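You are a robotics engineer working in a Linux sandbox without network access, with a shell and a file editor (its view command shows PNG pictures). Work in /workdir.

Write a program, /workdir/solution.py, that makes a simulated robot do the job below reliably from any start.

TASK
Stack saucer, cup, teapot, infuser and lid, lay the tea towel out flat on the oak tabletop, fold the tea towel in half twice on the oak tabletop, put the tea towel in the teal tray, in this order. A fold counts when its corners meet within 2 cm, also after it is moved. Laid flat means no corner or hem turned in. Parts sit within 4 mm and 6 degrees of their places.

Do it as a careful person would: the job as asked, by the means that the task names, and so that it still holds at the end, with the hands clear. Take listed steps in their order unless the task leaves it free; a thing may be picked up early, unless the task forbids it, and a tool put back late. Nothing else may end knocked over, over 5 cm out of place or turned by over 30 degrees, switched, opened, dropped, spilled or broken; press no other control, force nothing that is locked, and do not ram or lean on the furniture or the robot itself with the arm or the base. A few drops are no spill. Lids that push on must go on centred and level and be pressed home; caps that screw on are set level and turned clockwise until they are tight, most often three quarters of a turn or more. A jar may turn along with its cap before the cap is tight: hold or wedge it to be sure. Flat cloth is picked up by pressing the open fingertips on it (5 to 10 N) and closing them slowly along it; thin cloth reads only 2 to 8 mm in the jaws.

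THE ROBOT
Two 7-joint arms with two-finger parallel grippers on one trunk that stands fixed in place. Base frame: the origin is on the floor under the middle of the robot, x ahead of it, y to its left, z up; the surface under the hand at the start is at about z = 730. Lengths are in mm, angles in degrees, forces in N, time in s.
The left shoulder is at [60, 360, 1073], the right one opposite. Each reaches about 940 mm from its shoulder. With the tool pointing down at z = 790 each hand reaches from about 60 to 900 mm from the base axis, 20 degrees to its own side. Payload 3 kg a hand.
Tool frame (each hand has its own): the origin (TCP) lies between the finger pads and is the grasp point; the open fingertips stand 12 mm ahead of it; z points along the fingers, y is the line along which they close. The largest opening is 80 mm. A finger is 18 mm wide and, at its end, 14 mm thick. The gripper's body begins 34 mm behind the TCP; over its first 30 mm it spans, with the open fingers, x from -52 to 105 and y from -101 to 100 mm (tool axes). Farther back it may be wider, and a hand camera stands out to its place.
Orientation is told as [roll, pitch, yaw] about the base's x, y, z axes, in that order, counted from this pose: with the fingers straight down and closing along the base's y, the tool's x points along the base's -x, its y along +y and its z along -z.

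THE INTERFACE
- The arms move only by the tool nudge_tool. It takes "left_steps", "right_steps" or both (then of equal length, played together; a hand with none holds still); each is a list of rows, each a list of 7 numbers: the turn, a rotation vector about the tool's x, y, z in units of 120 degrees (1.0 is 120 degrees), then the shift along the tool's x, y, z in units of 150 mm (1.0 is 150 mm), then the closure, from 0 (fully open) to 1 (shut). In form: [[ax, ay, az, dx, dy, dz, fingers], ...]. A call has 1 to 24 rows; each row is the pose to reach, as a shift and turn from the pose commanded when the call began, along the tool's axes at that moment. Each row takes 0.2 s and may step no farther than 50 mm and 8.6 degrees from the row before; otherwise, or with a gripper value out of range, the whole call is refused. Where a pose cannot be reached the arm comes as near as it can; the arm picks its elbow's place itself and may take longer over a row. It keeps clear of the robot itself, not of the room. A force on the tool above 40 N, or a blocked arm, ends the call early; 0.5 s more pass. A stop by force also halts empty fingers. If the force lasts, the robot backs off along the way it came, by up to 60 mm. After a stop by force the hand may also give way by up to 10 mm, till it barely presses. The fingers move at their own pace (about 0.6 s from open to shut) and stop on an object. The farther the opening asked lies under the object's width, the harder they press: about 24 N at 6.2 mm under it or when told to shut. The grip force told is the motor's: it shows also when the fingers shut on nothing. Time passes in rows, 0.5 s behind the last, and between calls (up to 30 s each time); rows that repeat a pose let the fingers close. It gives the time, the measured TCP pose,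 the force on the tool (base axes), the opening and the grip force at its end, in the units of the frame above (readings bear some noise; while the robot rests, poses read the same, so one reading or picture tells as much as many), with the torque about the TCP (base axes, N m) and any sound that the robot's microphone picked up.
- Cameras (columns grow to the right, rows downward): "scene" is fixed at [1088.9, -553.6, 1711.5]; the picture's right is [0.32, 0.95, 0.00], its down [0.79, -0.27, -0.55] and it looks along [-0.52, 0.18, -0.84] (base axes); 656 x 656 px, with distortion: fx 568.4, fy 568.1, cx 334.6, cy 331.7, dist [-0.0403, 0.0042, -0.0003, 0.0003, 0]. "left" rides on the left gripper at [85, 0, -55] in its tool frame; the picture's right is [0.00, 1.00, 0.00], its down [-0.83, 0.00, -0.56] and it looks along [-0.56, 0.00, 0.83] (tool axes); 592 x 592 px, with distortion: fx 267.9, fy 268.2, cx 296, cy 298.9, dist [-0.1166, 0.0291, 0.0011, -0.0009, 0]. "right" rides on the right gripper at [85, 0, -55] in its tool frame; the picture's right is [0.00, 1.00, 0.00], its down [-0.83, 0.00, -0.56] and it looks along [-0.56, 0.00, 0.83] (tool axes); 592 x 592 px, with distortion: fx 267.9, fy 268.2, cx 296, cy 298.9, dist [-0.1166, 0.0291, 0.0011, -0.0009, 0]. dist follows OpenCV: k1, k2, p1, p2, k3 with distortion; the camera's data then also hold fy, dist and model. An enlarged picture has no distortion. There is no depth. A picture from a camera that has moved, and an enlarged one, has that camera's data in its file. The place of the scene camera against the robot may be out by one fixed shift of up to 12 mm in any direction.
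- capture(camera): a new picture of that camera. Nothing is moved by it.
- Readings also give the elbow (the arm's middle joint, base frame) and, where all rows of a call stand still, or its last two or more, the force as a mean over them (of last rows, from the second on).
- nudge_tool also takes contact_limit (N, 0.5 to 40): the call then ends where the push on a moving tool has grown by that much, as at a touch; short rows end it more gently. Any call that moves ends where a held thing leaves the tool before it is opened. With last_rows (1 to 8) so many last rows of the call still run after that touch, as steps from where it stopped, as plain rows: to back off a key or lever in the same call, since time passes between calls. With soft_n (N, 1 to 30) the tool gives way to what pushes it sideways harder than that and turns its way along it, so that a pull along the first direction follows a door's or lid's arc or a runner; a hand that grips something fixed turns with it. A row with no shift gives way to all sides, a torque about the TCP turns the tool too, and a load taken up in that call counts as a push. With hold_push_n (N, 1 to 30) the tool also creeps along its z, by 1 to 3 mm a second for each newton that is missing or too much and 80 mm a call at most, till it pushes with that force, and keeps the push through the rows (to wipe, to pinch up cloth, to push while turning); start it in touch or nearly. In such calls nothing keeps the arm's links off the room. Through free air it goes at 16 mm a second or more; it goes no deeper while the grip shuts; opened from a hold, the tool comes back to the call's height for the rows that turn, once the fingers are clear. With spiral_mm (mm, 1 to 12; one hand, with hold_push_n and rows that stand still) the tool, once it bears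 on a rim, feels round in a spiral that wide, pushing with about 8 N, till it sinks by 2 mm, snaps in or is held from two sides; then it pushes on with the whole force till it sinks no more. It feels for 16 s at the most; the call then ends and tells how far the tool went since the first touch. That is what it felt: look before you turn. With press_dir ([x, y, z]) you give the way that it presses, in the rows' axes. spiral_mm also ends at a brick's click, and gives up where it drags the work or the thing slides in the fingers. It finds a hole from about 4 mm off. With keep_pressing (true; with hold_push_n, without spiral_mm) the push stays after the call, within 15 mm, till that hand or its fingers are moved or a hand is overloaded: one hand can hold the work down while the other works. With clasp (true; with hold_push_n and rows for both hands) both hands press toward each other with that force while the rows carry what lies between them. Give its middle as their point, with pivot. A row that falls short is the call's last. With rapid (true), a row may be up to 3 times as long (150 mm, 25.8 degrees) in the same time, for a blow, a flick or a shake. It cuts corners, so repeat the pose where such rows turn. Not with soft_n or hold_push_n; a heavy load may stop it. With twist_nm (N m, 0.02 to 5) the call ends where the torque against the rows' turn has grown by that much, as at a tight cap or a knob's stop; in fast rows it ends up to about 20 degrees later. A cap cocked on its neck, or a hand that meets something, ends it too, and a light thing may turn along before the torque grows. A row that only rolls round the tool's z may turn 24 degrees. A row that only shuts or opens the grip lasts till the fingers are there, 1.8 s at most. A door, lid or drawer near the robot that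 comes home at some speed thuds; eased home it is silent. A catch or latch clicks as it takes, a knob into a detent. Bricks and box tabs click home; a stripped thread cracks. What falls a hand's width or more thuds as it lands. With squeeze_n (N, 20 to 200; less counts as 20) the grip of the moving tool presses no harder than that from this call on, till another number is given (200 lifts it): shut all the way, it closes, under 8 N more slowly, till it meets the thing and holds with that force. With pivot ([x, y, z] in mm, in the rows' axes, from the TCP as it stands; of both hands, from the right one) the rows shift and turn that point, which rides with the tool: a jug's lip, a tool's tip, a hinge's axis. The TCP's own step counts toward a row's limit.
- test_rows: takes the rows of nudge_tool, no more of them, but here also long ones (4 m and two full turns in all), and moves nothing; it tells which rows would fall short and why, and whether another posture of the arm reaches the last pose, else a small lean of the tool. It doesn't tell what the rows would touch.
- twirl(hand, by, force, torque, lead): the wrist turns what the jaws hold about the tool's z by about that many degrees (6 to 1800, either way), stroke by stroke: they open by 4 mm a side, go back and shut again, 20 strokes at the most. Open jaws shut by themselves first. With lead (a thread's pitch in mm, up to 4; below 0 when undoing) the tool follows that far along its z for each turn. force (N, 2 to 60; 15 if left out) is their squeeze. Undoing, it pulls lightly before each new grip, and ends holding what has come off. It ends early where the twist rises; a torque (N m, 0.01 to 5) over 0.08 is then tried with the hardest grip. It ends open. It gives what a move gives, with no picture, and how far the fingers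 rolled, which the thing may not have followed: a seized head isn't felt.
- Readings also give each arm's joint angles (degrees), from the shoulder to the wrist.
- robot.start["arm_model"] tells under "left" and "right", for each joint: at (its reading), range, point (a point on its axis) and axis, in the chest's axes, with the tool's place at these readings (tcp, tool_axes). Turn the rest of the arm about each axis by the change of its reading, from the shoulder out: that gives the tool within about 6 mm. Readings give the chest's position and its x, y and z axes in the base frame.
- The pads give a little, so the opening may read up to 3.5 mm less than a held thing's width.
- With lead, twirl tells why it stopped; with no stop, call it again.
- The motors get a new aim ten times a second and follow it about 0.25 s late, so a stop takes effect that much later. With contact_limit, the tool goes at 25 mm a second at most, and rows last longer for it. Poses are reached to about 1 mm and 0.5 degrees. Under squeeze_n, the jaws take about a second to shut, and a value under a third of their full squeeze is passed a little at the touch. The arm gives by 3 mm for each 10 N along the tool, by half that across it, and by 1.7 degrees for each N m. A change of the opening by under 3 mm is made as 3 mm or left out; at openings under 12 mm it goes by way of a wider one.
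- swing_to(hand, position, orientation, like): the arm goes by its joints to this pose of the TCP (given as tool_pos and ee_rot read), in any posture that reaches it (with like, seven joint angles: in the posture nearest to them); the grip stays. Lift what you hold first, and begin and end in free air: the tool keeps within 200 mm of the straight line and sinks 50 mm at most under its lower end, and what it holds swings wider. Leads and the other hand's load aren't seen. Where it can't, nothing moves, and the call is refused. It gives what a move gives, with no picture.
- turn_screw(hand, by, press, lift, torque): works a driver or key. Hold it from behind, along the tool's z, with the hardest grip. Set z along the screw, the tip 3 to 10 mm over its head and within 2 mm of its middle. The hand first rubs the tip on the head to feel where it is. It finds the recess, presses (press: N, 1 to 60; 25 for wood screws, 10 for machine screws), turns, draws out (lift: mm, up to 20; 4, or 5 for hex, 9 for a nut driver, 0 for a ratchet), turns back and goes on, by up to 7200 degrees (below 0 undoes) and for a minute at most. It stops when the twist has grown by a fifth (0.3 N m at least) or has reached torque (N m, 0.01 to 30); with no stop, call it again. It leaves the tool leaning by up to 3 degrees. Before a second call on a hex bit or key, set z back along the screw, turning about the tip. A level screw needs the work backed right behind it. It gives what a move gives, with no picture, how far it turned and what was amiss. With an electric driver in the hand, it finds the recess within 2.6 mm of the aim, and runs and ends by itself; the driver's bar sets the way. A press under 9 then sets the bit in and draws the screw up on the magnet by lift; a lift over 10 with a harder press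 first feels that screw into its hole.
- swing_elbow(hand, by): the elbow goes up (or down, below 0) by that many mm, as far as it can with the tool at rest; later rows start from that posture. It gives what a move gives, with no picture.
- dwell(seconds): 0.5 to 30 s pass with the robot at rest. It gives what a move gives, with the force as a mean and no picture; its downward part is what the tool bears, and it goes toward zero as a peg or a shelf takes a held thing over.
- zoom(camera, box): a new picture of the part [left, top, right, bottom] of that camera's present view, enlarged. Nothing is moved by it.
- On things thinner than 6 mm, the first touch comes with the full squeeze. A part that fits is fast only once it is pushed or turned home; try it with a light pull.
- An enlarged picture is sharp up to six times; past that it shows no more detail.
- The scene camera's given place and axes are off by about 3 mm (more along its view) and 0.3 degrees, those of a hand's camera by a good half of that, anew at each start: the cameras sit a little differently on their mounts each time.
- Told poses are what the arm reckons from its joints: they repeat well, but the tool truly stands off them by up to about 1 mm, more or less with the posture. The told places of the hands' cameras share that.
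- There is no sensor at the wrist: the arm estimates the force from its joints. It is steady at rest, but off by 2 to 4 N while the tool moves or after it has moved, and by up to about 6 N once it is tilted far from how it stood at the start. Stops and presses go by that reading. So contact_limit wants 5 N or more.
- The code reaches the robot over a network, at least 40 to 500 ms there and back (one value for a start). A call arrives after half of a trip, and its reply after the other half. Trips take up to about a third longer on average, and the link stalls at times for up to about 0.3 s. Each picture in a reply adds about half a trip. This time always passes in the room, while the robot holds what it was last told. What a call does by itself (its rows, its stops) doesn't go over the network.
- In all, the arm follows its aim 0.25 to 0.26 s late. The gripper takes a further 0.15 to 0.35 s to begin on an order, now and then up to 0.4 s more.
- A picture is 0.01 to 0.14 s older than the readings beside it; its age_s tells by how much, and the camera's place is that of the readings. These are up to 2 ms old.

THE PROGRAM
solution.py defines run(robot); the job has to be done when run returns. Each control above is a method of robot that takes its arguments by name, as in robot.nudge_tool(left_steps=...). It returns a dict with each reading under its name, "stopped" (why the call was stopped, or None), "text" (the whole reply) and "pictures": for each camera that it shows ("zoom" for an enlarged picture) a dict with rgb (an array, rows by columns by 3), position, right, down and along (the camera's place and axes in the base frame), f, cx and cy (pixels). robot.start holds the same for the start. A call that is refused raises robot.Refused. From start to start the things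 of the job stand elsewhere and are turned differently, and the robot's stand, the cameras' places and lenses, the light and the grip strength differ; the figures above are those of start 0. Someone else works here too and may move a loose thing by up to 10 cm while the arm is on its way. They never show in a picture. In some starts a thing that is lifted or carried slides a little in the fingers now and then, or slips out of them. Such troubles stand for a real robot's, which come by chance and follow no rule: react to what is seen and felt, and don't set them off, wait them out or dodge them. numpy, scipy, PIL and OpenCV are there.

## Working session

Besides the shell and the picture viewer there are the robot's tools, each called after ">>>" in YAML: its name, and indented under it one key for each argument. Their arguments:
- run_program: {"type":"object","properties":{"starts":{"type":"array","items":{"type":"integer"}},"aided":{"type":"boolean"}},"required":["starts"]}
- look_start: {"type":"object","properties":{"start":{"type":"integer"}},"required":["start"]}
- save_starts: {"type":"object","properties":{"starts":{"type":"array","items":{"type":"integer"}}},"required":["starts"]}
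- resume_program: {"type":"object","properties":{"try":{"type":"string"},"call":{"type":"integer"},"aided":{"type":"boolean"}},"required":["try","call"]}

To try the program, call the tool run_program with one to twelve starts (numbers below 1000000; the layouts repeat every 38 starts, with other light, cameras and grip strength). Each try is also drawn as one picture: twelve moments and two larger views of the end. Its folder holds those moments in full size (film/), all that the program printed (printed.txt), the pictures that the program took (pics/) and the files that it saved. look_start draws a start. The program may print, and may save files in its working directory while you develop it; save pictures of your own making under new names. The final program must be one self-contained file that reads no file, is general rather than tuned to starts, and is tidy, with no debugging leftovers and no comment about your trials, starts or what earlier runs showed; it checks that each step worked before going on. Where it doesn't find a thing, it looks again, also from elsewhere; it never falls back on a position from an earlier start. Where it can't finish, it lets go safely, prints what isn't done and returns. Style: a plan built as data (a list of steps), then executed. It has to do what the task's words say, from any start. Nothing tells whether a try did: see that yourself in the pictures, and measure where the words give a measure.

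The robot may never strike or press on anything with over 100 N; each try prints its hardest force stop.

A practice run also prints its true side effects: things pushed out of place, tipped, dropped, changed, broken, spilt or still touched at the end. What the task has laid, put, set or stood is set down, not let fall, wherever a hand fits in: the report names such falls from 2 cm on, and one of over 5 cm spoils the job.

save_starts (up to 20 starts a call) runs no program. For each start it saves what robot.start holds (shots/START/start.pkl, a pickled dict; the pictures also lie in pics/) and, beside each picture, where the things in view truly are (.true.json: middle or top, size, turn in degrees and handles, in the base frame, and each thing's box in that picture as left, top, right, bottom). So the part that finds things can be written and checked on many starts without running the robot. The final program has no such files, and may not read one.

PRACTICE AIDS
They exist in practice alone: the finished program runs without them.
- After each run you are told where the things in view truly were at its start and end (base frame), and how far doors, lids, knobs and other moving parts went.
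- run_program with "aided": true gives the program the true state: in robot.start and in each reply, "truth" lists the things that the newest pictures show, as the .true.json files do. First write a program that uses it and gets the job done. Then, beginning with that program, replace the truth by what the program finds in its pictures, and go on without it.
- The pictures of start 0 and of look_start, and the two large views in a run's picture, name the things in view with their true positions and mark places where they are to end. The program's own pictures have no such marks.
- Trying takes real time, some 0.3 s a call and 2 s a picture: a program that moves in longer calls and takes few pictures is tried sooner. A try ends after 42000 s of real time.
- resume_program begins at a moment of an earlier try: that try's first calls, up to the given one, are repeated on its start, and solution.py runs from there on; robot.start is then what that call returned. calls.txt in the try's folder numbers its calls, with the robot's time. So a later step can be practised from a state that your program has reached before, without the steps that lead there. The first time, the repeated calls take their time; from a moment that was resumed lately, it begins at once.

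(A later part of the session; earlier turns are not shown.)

```bash
cd /workdir; cat dev/cloth.py
```

```text
# ---------------------------------------------------------------- seeing the towel

TOWEL = np.array([392.0, 270.0])


def yellowness(view):
    red, yellow, _ = np.moveaxis(view.tones, -1, 0)
    return (ramp(yellow - red, 0.28, 0.62) * ramp(red, -0.2, -0.05)).astype(np.float32)


def outer_contour(mask):
    """The columns and rows round a mask's largest patch."""
    return max(cv2.findContours(mask.astype(np.uint8), cv2.RETR_EXTERNAL, cv2.CHAIN_APPROX_NONE)[0], key=len)[:, 0]


@dataclass
class Tip:
    """A pointed place of the outline, with ways to pinch it (a cost, the middle and the tool's yaw).

    free is its distance from the nearest notch, where another flap may begin to cover it.
    """
    point: np.ndarray
    angle: float
    pinches: list
    free: float = np.inf


class Outline:
    """The towel as it shows from above: its area, its middle, and points 2 mm apart round its rim."""
    CELL = 1.5

    def __init__(self, views, table):
        points = table.grid(TABLE_HALF[0] + 45.0, TABLE_HALF[1], self.CELL, 2.0)[:-int(45.0 / self.CELL)]
        cover, count = pooled(views, [yellowness(view) for view in views], points)
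        labels, number = ndimage.label(ndimage.binary_opening(ndimage.gaussian_filter(cover, 0.7) > 0.5))
        sizes = np.bincount(labels.ravel(), minlength=2)[1:] * self.CELL ** 2
        if sizes.max() < 1500.0:
            raise Failed("the towel was not seen")
        mask = ndimage.binary_fill_holes(labels == np.argmax(sizes) + 1)
        self.area, self.middle = mask.sum() * self.CELL ** 2, points[mask].mean(0)
        columns, rows = outer_contour(mask).T
        rim = ndimage.gaussian_filter1d(points[rows, columns], 1.0, axis=0, mode="wrap")
        length = np.cumsum(norm(rim - np.roll(rim, 1, 0)))
        chosen = np.searchsorted(length, np.arange(0.0, length[-1], 2.0))
        self.rim, self.sure = rim[chosen], ndimage.binary_erosion(count > 0, iterations=3, border_value=1)[rows, columns][chosen]
        if np.cross(self.rim, np.roll(self.rim, -1, 0))[:, 2].sum() < 0:
            self.rim, self.sure = self.rim[::-1], self.sure[::-1]
        self.rim += np.cross(unit(np.roll(self.rim, -2, 0) - np.roll(self.rim, 2, 0)), UP) * self.CELL / 2

    def angles(self, reach):
        """The inner angle at each point of the rim, between chords over so many points, and the way that halves it."""
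        ahead, behind = (unit(np.roll(self.rim, way * reach, 0) - self.rim) for way in (-1, 1))
        return (heading(behind) - heading(ahead)) % 360.0, unit(ahead + behind)

    def tips(self):
        rim, count, (angle, halving), (bend, _) = self.rim, len(self.rim), self.angles(18), self.angles(9)
        sharpest = (angle == ndimage.minimum_filter1d(angle, 31, mode="wrap")) & (angle < 140.0)
        notches = rim[(bend == ndimage.maximum_filter1d(bend, 21, mode="wrap")) & (bend > 205.0)]
        tips = []
        for i in np.flatnonzero(sharpest & ndimage.minimum_filter1d(self.sure, 31, mode="wrap")):
            pinches = []
            for way in (1, -1):
                near, middle, far, across = (rim[(i + way * k) % count] for k in (4, 15, 27, -15))
                inward = np.cross(UP, unit(far - near)) * way
                point = middle + inward * min(12.0, norm(across - middle) / 2)
                pinches += [(abs(skew) / 4.0, point, heading(inward) + skew) for skew in (0.0, -20.0, 20.0)]
            pinches += [(cost, rim[i] + halving[i] * 34.0, heading(halving[i]) + skew) for cost, skew in ((12.0, 90.0), (18.0, 0.0))]
            tips.append(Tip(rim[i], angle[i], pinches, norm(notches - rim[i]).min(initial=np.inf)))
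        return tips

    def box(self, angle):
        """The frame and the size of the rectangle that the rim follows, with u nearest to this heading."""
        centre, _, turned = cv2.minAreaRect(self.rim[:, :2].astype(np.float32))
        frame = Frame((*centre, 0.0), angle + wrap(turned - angle, 90.0))
        for _ in range(3):
            local = frame.local(self.rim)[:, :2]
            half, sides, slopes = np.abs(local).max(0), np.zeros((2, 2)), []
            for axis, sign in product((0, 1), (-1, 1)):
                on = (local[:, axis] * sign > half[axis] / 2) & (np.abs(local[:, 1 - axis]) < 0.7 * half[1 - axis])
                along, out = local[on, 1 - axis], local[on, axis]
                if on.sum() < 10:
                    return frame, 2 * half
                sides[axis, (sign + 1) // 2] = np.median(out)
                slopes.append((np.polyfit(along, out, 1)[0] * (1 if axis else -1), half[1 - axis] ** 2))
            slope = np.average(np.array(slopes)[:, 0], weights=np.array(slopes)[:, 1])
            frame = Frame(frame.at(*sides.mean(1)), frame.angle + np.degrees(np.arctan(slope)))
        return frame, sides[:, 1] - sides[:, 0]

    def edges_across(self, frame, u, band=25.0):
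        """Where the rim lies on both sides of a frame's u axis, near this place along it."""
        local = frame.local(self.rim)
        near = local[np.abs(local[:, 0] - u) < band, 1]
        if not (np.any(near < 0) and np.any(near > 0)):
            raise Failed("the towel has lost its shape")
        return np.array([np.median(near[near < 0]), np.median(near[near > 0])])

    def dents(self, frame, size):
        """How far the rim stays from each corner of a rectangle, and its deepest dent anywhere."""
        corners = frame.at(size[0] / 2 * np.array([-1, -1, 1, 1]), size[1] / 2 * np.array([-1, 1, -1, 1]), 2.0)
        return norm(self.rim - corners[:, None]).min(1), -frame.outside(size / 2, self.rim).min()

    def bluntness(self, frame, size):
        """How far the rim stays from the point where its two straight runs would meet, at each corner."""
        local, gaps = frame.local(self.rim)[:, :2], []
        for signs in product((-1, 1), repeat=2):
            inside = size / 2 - local * signs
            runs = [inside[(inside[:, axis] < 25.0) & (np.abs(inside[:, 1 - axis] - 42.0) < 17.0), axis] for axis in (0, 1)]
            gaps.append(norm(inside - [np.median(run) for run in runs]).min() if all(map(len, runs)) else np.inf)
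        return np.array(gaps)


def see_towel(job, closely=False):
    """The outline of the towel on the table. Closely takes two looks from right above it."""
    views = []
    for place in (job.towel, job.table.at(-120.0, -150.0), job.table.at(-120.0, 120.0), job.table.at(100.0, 0.0)):
        if closely and not views:
            hand = job.hover(place, 360.0)
            views.append(job.capture(hand))
            job.turn_half_round(hand)
            views.append(job.capture(hand))
        else:
            views.append(job.look(place, 430.0))
        try:
            outline = Outline(views, job.table)
        except Failed:
            continue
        job.towel = outline.middle
        note('towel', outline)
        if outline.sure.mean() > 0.97 or len(views) > 3:
            return outline
    raise Lost("the towel was not found")


def scene_width(job, frame):
    """How wide the scene camera shows the towel across a frame's u axis, near its centre, where no arm hides it."""
    view, points = job.capture("scene"), frame.grid(30.0, 220.0, 5.0, 2.0)
    cover, seen = view.sample(yellowness(view), points)
    for hand in HANDS:
        offsets = posed_balls(hand, *job.rig.aim[hand]) - points[..., None, :]
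        seen &= np.all(norm(np.cross(offsets, unit(view.origin - points)[..., None, :])) > BALLS + 15.0, -1)
    hidden = ~seen & (np.abs(frame.local(points)[..., 1]) < TOWEL[1] / 2)
    note('hidden', hidden.mean())
    return 5.0 * np.median(np.sum((cover > 0.5) & seen | hidden, 1))


def lower_tips(view, guess):
    """Rays to the lowest places of the hanging towel's outline in a picture, with the outline's angle at each.

    Cloth seen edge-on is pale, so the outline takes in whatever is faintly yellow and joins the plainly yellow part.
    """
    across = np.cross(unit(at_height(guess - view.origin, 0.0)), UP)
    points = guess + np.arange(-200.0, 200.0)[:, None] * across + np.arange(-150.0, 310.0)[:, None, None] * UP
    tones, seen = view.sample(view.tones, points)
    red, yellow, _ = np.moveaxis(tones, -1, 0)
    labels = ndimage.label(seen & (yellow - red > 0.45) & (red > -0.1))[0]
    plain = np.isin(labels, np.flatnonzero(np.bincount(labels.ravel())[1:] > 300) + 1)
    if not plain.any():
        raise Failed("the hanging towel was not seen")
    tint, away = yellow - 0.7 * np.abs(red), ndimage.distance_transform_edt(~plain)
    faint = seen & (away < 55.0) & (tint > np.median(tint[(away > 25.0) & (away < 90.0)]) + 0.1)
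    tips = []
    for mask in (plain, faint | plain):
        labels = ndimage.label(mask, np.ones((3, 3)))[0]
        rim = outer_contour(labels == np.argmax(np.bincount(labels[plain])))
        before, after = (unit(np.roll(rim, way * 14, 0) - rim) for way in (1, -1))
        angle = np.degrees(np.arccos(np.clip(np.sum(before * after, -1), -1.0, 1.0)))
        height = rim[:, 1] + angle / 8.0
        lowest = (height == ndimage.minimum_filter1d(height, 41, mode="wrap")) & (height < height.min() + 70.0)
        tips += [(unit(points[rim[i, 1], rim[i, 0]] - view.origin), angle[i])
                 for i in sorted(np.flatnonzero(lowest), key=height.take)[:3]]
    return tips


def lowest_point(views, guess):
    """The lowest place of the hanging towel on which the views agree, and whether it is plainly a corner."""
    sightings, options = [[(view.origin, *tip) for tip in lower_tips(view, guess)] for view in views], []
    for some in [sightings, *combinations(sightings, 2)]:
        for origins, rays, angles in (zip(*tips) for tips in product(*some)):
            off_ray = [np.eye(3) - np.outer(ray, ray) for ray in rays]
            point = np.linalg.solve(sum(off_ray), sum(x @ origin for x, origin in zip(off_ray, origins)))
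            apart = max(norm(x @ (point - origin)) for x, origin in zip(off_ray, origins))
            doubt = 8.0 * apart if some is sightings else 24.0 * apart + 60.0
            cost = point[2] + doubt + max(angles) / 4.0 + IMPOSSIBLE * (norm(point - guess) > 330.0)
            options.append((cost, point, doubt < 100.0 and max(angles) < 130.0))
    return min(options, key=lambda option: option[0])[1:]


# ---------------------------------------------------------------- handling cloth

@dataclass
class Grip:
    """How to pinch: the push, the fingers' gap when set down and when the pleat stands, and their rise then.

    They close through the gaps in shut only till they bear on the pleat, since a hard squeeze makes layers slide on
    each other. A pleat that reads thinner than least has not taken every layer; one thicker than most has doubled.
    """
    push: float
    gap: float
    narrow: float
    rise: float
    shut: tuple
    least: float = 0.6
    most: float = np.inf


NIP = Grip(9.0, 42.0, 14.0, 2.6, (0.0,))
WIDE_NIP = Grip(9.0, 56.0, 16.0, 2.6, (0.0,))
PLEAT = Grip(9.0, 76.0, 18.0, 12.5, (0.0,))
DOUBLE_PLEAT = replace(PLEAT, least=3.5)
SCOOP = Grip(9.0, 45.0, 18.0, 2.6, (5.3, 2.0), 3.4, 7.5)
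PRESSING_LEANS = (-40.0, -30.0, -20.0, -12.0, -6.0, 0.0, 6.0, 12.0, 20.0, 30.0, 40.0)


def clear_of_trays(job, points):
    return np.minimum(job.tray.outside(TRAY_HALF, points), job.tea_tray.outside(TEA_TRAY_HALF, points))


def clear_of_china(job, points, radius=0.0):
    """How far points, or level discs round them, are from the tea things with their handles."""
    room = np.inf
    for part, placing in job.placings.items():
        reach = max([part.radius] + [r for r, _ in part.limbs]) / 2 + part.radius / 2
        beside = norm((points - placing.foot)[..., :2]) - reach - radius
        room = np.minimum(room, np.maximum(beside, points[..., 2] - placing.foot[2] - part.height))
    return room


def arm_room(job, hand, p, axes):
    """How far a whole arm stays above the trays and off the tea things."""
    undersides = posed_balls(hand, p, axes) - UP * BALLS[:, None]
    return min(clear_of_china(job, undersides, BALLS).min(), undersides[:, 2].min() - TABLE_Z - TRAY_RIM)


def forearm_cost(job, balls):
    """A cost that grows as the wrist or the forearm nears the tea things. The balls leave some 12 mm to spare."""
    room = clear_of_china(job, balls - UP * BALLS[:, None], BALLS)[..., 3:].min(-1)
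    return lacking(room, 10.0, 3.0) + (room < -12.0) * IMPOSSIBLE


def asides(stage, tilt):
    """How two hands that are close lean their tools toward each other, which keeps the arms apart.

    Hands that stand back to back, with their cameras outward, need little of that. A tilt turns both tools about the
    line from the left hand to the right one, as far as the table leaves room.
    """
    if len(stage) == 1:
        return dict.fromkeys(stage, 0.0)
    line = at_height(stage["right"][0] - stage["left"][0], 0.0)
    inward = {"left": unit(line), "right": -unit(line)}
    backs = sum(ramp(np.sum(bearing(stage[hand][1]) * inward[hand], -1), 0.8, 0.95) for hand in HANDS)
    lean = 0.36 * ramp(304.0 - 62.0 * backs - norm(line), 0.0, 55.0)
    most = 14.0 + np.degrees(np.arcsin(np.clip((stage["left"][0][..., 2] - TABLE_Z - 16.0) / 107.0, 0.0, 1.0)))
    slope = np.tan(np.radians(np.clip(tilt, -most, most)))
    return {hand: inward[hand] * (lean * np.hypot(slope, 1.0))[..., None] + np.cross(UP, unit(line)) * slope[..., None] for hand in HANDS}


def poses_of(stage, tilt=0.0):
    return {hand: (stage[hand][0], leant_for_reach(hand, *stage[hand], aside)) for hand, aside in asides(stage, tilt).items()}


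def stage_of(poses):
    return {hand: (p, yaw_of(axes)) for hand, (p, axes) in poses.items()}


def headroom(job, p, pointing, yaw):
    """How far the lower corners of the gripper's body stay above the table and off the trays."""
    camera, across = tool_sides(pointing, yaw)
    corners = np.array([p - 34.0 * pointing + x * camera + y * across for x, y, z in HAND_BODY if z == -34.0])
    heights = corners[..., 2] - TABLE_Z
    return np.min([np.maximum(frame.outside(half, corners), heights - top) for frame, half, top in (
        (job.table, TABLE_HALF, 0.0), (job.tray, TRAY_HALF, TRAY_RIM + 6.0), (job.tea_tray, TEA_TRAY_HALF, TEA_TRAY_RIM + 6.0))], (0, 1))


def stage_cost(job, stage, upright=30.0, tilt=0.0):
    """The cost of hands at places, given as {hand: (positions, yaws)} for any number of candidates at once."""
    cost, arms = 0.0, []
    for hand, aside in asides(stage, tilt).items():
        p, yaw = stage[hand]
        pointing, reached = pointing_for_reach(hand, p, aside)
        arms.append(arm_balls(hand, p, pointing, yaw))
        cost = cost + upright * (1.0 - np.sum(pointing * unit(aside - UP), -1)) + ~reached * IMPOSSIBLE
        cost = cost + lacking(160.0 - np.abs(wrist_roll(hand, p, yaw)), 25.0, 4.0) + column_cost(arms[-1])
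        room = clear_of_china(job, arms[-1][..., :6, :] - UP * 35.0, 45.0).min(-1)
        cost = cost + lacking(room, 35.0, 4.0) + lacking(room, 20.0, 1.0) + np.minimum(forearm_cost(job, arms[-1]), 300.0)
        cost = cost + lacking(headroom(job, p, pointing, yaw), 11.0, 0.3) + lacking(wrist_bend(hand, arms[-1]), -4.0, 2.5)
        for frame, half, rim in ((job.tray, TRAY_HALF, TRAY_RIM), (job.tea_tray, TEA_TRAY_HALF, TEA_TRAY_RIM)):
            cost = cost + lacking(np.maximum(frame.outside(half, p), p[..., 2] - TABLE_Z - rim + 28.0), 55.0, 1.5)
        cost = cost + lacking(p[..., 0], 230.0) + lacking(-job.table.local(p)[..., 0], 125.0 - TABLE_HALF[0], 2.0)
    return cost + crowding(*arms, *(SHOULDER[other(hand)][None] for hand in stage if len(stage) == 1))


def candidate(index, shape, stage):
    """One candidate's stage out of a stage of many."""
    return {hand: (np.broadcast_to(p, (*shape, 3))[index], np.broadcast_to(yaw, shape)[index])
            for hand, (p, yaw) in stage.items()}


def legs_through(job, stages, tilt=0.0):
    """Legs through stages, with the tools leant for reach. Two hands turn round each other without parting.

    A tilt sets in on the way from the first stage to the second.
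    """
    now, legs = stage_of(job.rig.aim), []
    for count, stage in enumerate(stages):
        rolls = {hand: [wrist_roll(hand, *now[hand]), wrist_roll(hand, *stage[hand])] for hand in stage}
        parts = max(max(abs(rolls[hand][1] - rolls[hand][0]) / 60.0, norm(p - now[hand][0]) / 170.0)
                    for hand, (p, _) in stage.items())
        for share in np.linspace(0.0, 1.0, int(parts) + 2)[1:]:
            places = {hand: now[hand][0] + (p - now[hand][0]) * share for hand, (p, _) in stage.items()}
            if len(stage) == 2:
                spans = [at_height(x["left"][0] - x["right"][0], 0.0) for x in (now, stage)]
                angle = heading(spans[0]) + wrap(heading(spans[1]) - heading(spans[0])) * share
                half = bearing(angle) * np.interp(share, (0, 1), norm(spans)) / 2
                middle = (places["left"] + places["right"]) / 2
                places = {hand: at_height(middle + half * side, places[hand][2]) for hand, side in zip(HANDS, (1, -1))}
            legs.append(poses_of({hand: (p, np.interp(share, (0, 1), rolls[hand]) - wrist_roll(hand, p, 0.0))
                                  for hand, p in places.items()}, tilt * ramp(count + share, 1.0, 2.0)))
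        now.update(stage)
    return legs


def choose(job, what, costs, legs_of):
    """The index of the cheapest candidate whose legs clear everything and pass a dry run, or nearly do."""
    order, posts, best = np.argsort(costs, axis=None), job.posts(), (IMPOSSIBLE, None)
    job.rig.raise_elbows(*HANDS)
    for flat in order[RANKS[RANKS < len(order)]]:
        index = np.unravel_index(flat, costs.shape)
        if costs[index] < best[0]:
            legs = legs_of(index)
            rows = job.rig.samples(legs, 60.0, 30.0)[1:]
            room = min((job.clearance(p, axes, 20.0, posts) for row in rows for p, axes, _ in row.values()), default=np.inf)
            short = job.rig.shortfall(legs) if room > 8.0 else np.inf
            note('choose', what[:22], costs[index], room, short, [(hand[0], job.table.local(p).astype(int), int(wrap(yaw_of(y) - job.table.angle))) for hand, (p, y) in legs[-1].items()] if short < 45 else '')
            if short < 45.0 and costs[index] + 2.0 * short < best[0]:
                best = (costs[index] + 2.0 * short, index)
    if best[1] is None:
        raise Stuck("no way was found to " + what)
    return best[1]


def convey(job, stages, step=40.0, tilt=0.0):
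    """Takes the cloth through stages and checks that the hands still have it."""
    arrived = job.rig.play(legs_through(job, stages, tilt), step=step, persist=4, slack=28.0)
    note('convey', 'towel')
    if not all(job.holds(hand) for stage in stages for hand in stage):
        raise Failed("the towel slipped out of the fingers")
    if not arrived:
        raise Stuck("the hands did not get through with the towel")


def raised(job, hands, h):
    """The stage in which the hands have risen, if need be, to a height above the table."""
    return {hand: (at_height(p, max(p[2], TABLE_Z + h)), yaw) for hand, (p, yaw) in stage_of(job.rig.aim).items() if hand in hands}


def pressing_cost(job, hand, p, axes, gap, posts):
    """A cost for how badly a hand could press on the table in a pose. No tray's rim may be near or between the fingers."""
    cost = job.pose_cost(hand, p, axes, gap, posts) + chatter_cost(hand, p, axes[:, 2])
    if cost >= IMPOSSIBLE:
        return cost
    balls, across = posed_balls(hand, p, axes), p + np.linspace(-1.0, 1.0, 11)[:, None] * axes[:, 1] * (gap / 2 + 14.0)
    cost += (np.abs(clear_of_trays(job, across)).min() < 18.0) * IMPOSSIBLE
    return cost + lacking(wrist_bend(hand, balls), 3.0, 2.5) + forearm_cost(job, balls)


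def press_poses(job, hand, ways, gap):
    """Costs and poses for setting both fingertips on the cloth, from ways to do so: a cost, the middle and the yaw."""
    posts, options = job.posts(), []
    for (extra, point, yaw), half_turn, lean in product(ways, (0.0, 180.0), PRESSING_LEANS):
        axes = tool_axes(yaw + half_turn, lean)
        p = at_height(point, TABLE_Z + 2.0 - TIP * axes[2, 2] + 9.0 * abs(axes[2, 0]))
        cost = extra + pressing_cost(job, hand, p, axes, gap, posts) + abs(lean) + lacking(30.0, abs(lean), 2.0)
        if cost < IMPOSSIBLE:
            options.append((cost + job.turn_cost(hand, p, axes) / 4, {hand: (p, axes)}))
    return options


def press_pairs(job, ways, gap):
    """The same for both hands at once, from each hand's ways."""
    options = [press_poses(job, hand, ways[hand], gap) for hand in HANDS]
    if not all(options):
        return []
    left, right = (np.array([posed_balls(hand, *poses[hand]) for _, poses in some]) for hand, some in zip(HANDS, options))
    crowds = crowding(left[:, None], right) / 2
    return [(a[0] + b[0] + crowd, {**a[1], **b[1]})
            for (a, b), crowd in zip(product(*options), crowds.ravel()) if crowd < IMPOSSIBLE / 2]


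def reachable(job, options, gap):
    """The poses of the cheapest option (cost, {hand: pose}) that a dry run finds a way to, and up from."""
    options = sorted((option for option in options if option[0] < IMPOSSIBLE), key=lambda option: option[0])
    for rank in RANKS[RANKS < len(options)]:
        poses = options[rank][1]
        job.park(*(hand for hand in HANDS if hand not in poses or rank > 2 or job.rig.twisted(hand)))
        lifted = poses_of({hand: (p + UP * 140.0, yaw_of(axes)) for hand, (p, axes) in poses.items()})
        if job.rig.can(job.legs_to(above(poses, gap)) + [poses, lifted]):
            note('reach', rank, options[rank][0], [(hand[0], job.table.local(p)[:2], yaw_of(axes) - job.table.angle, np.degrees(np.arccos(-axes[2, 2] * 0.999999))) for hand, (p, axes) in poses.items()])
            return poses
    raise Stuck("the hands do not get to the towel")


def above(poses, gap):
    return {hand: (p + UP * 60.0, axes, gap) for hand, (p, axes) in poses.items()}


def touch_down(job, poses, gap):
    """Brings the open fingertips to just above the cloth at poses ({hand: (position, axes)})."""
    job.outline = None
    job.go(above(poses, gap))
    job.rig.play([{hand: (p + UP * h,) for hand, (p, _) in poses.items()} for h in (16.0, 9.0, 5.0)], step=24.0)


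def bear(job, hands, force, narrow=None):
    """Presses the fingertips on the cloth under them and may slowly change their gap."""
    rig = job.rig
    downs, gap = {hand: -rig.aim[hand][1][2] for hand in hands}, max(rig.gap[hand] for hand in hands)
    alike = np.ptp(list(downs.values()), axis=0).max() < 0.2
    for some in [list(hands)] if alike else [[hand] for hand in hands]:
        down = [float(x) for x in unit(sum(downs[hand] for hand in some))]
        for rest in (6, 2, 2):
            legs = [dict(dict.fromkeys(some, ()), rows=rest)]
            if narrow:
                legs.append(dict(dict.fromkeys(some, (None, None, narrow)), rows=int(abs(gap - narrow) / 4.0)))
            rig.play(legs, persist=2, hold_push_n=force, press_dir=down)
            if "passed its limit" not in (rig.reading["stopped"] or ""):
                break
            rig.gap.update({hand: rig.width(hand) for hand in some})


def press(job, poses, gap, force, narrow=None):
    touch_down(job, poses, gap)
    bear(job, poses, force, narrow)


def gather(job, hands, grip):
    """Gathers pleats under the fingertips, takes the pressure off and closes on them. Tells whether every hand has one."""
    rig = job.rig
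    job.cornered -= set(hands)
    bear(job, hands, grip.push, grip.narrow)
    note('gathered', 'towel')
    rig.settle(*hands)
    risen = {hand: (rig.aim[hand][0] + UP * grip.rise,) for hand in hands}
    give = {hand: 0.4 * np.clip(rig.force(hand)[2], 0.0, grip.push) for hand in hands}
    rig.play([dict({hand: (risen[hand][0] + UP * give[hand],) for hand in hands}, rows=2)])
    rig.settle(*hands)
    for gap in grip.shut:
        closing = dict(dict.fromkeys(hands, (None, None, gap)), rows=3 if gap == grip.shut[0] else 1)
        rig.play([risen, closing, dict.fromkeys(hands, ())], persist=2)
        note('pinch', gap, [(rig.width(hand), rig.reading[hand + '_finger_force']) for hand in hands], 'towel')
        if all(rig.reading[hand + "_finger_force"] > 3.0 for hand in hands):
            break
    return all(grip.least < rig.width(hand) < grip.most for hand in hands)


def pinch(job, poses, grip):
    touch_down(job, poses, grip.gap)
    return gather(job, poses, grip)


def release(job, hands, gap=50.0, onward=()):
    """Opens the hands and lifts them away, after going onward through any stages, which tips the pleat over."""
    rig = job.rig
    if not hands:
        return
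    job.cornered -= set(hands)
    rig.play([dict.fromkeys(hands, (None, None, gap))])
    legs = legs_through(job, onward) or [{hand: (rig.aim[hand][0] + UP * 8.0,) for hand in hands}]
    rig.play(legs + [{hand: (pose[0] + UP * 80.0,) for hand, pose in legs[-1].items()}], step=30.0, persist=2)


def stretch(job, longest):
    """Parts the hands slowly until the cloth between them is taut. Gives how far apart they then are."""
    rig = job.rig
    span = rig.aim["left"][0] - rig.aim["right"][0]
    outward = unit(span) * max(longest - norm(span), 6.0) / 2
    stage = {hand: (rig.aim[hand][0] + outward * side, yaw_of(rig.aim[hand][1])) for hand, side in zip(HANDS, (1, -1))}
    rig.play([poses_of(stage)], step=10.0, contact_limit=6.0)
    note('stretch', norm(rig.pose("left")[0] - rig.pose("right")[0]), 'towel')
    return norm(rig.pose("left")[0] - rig.pose("right")[0])
```

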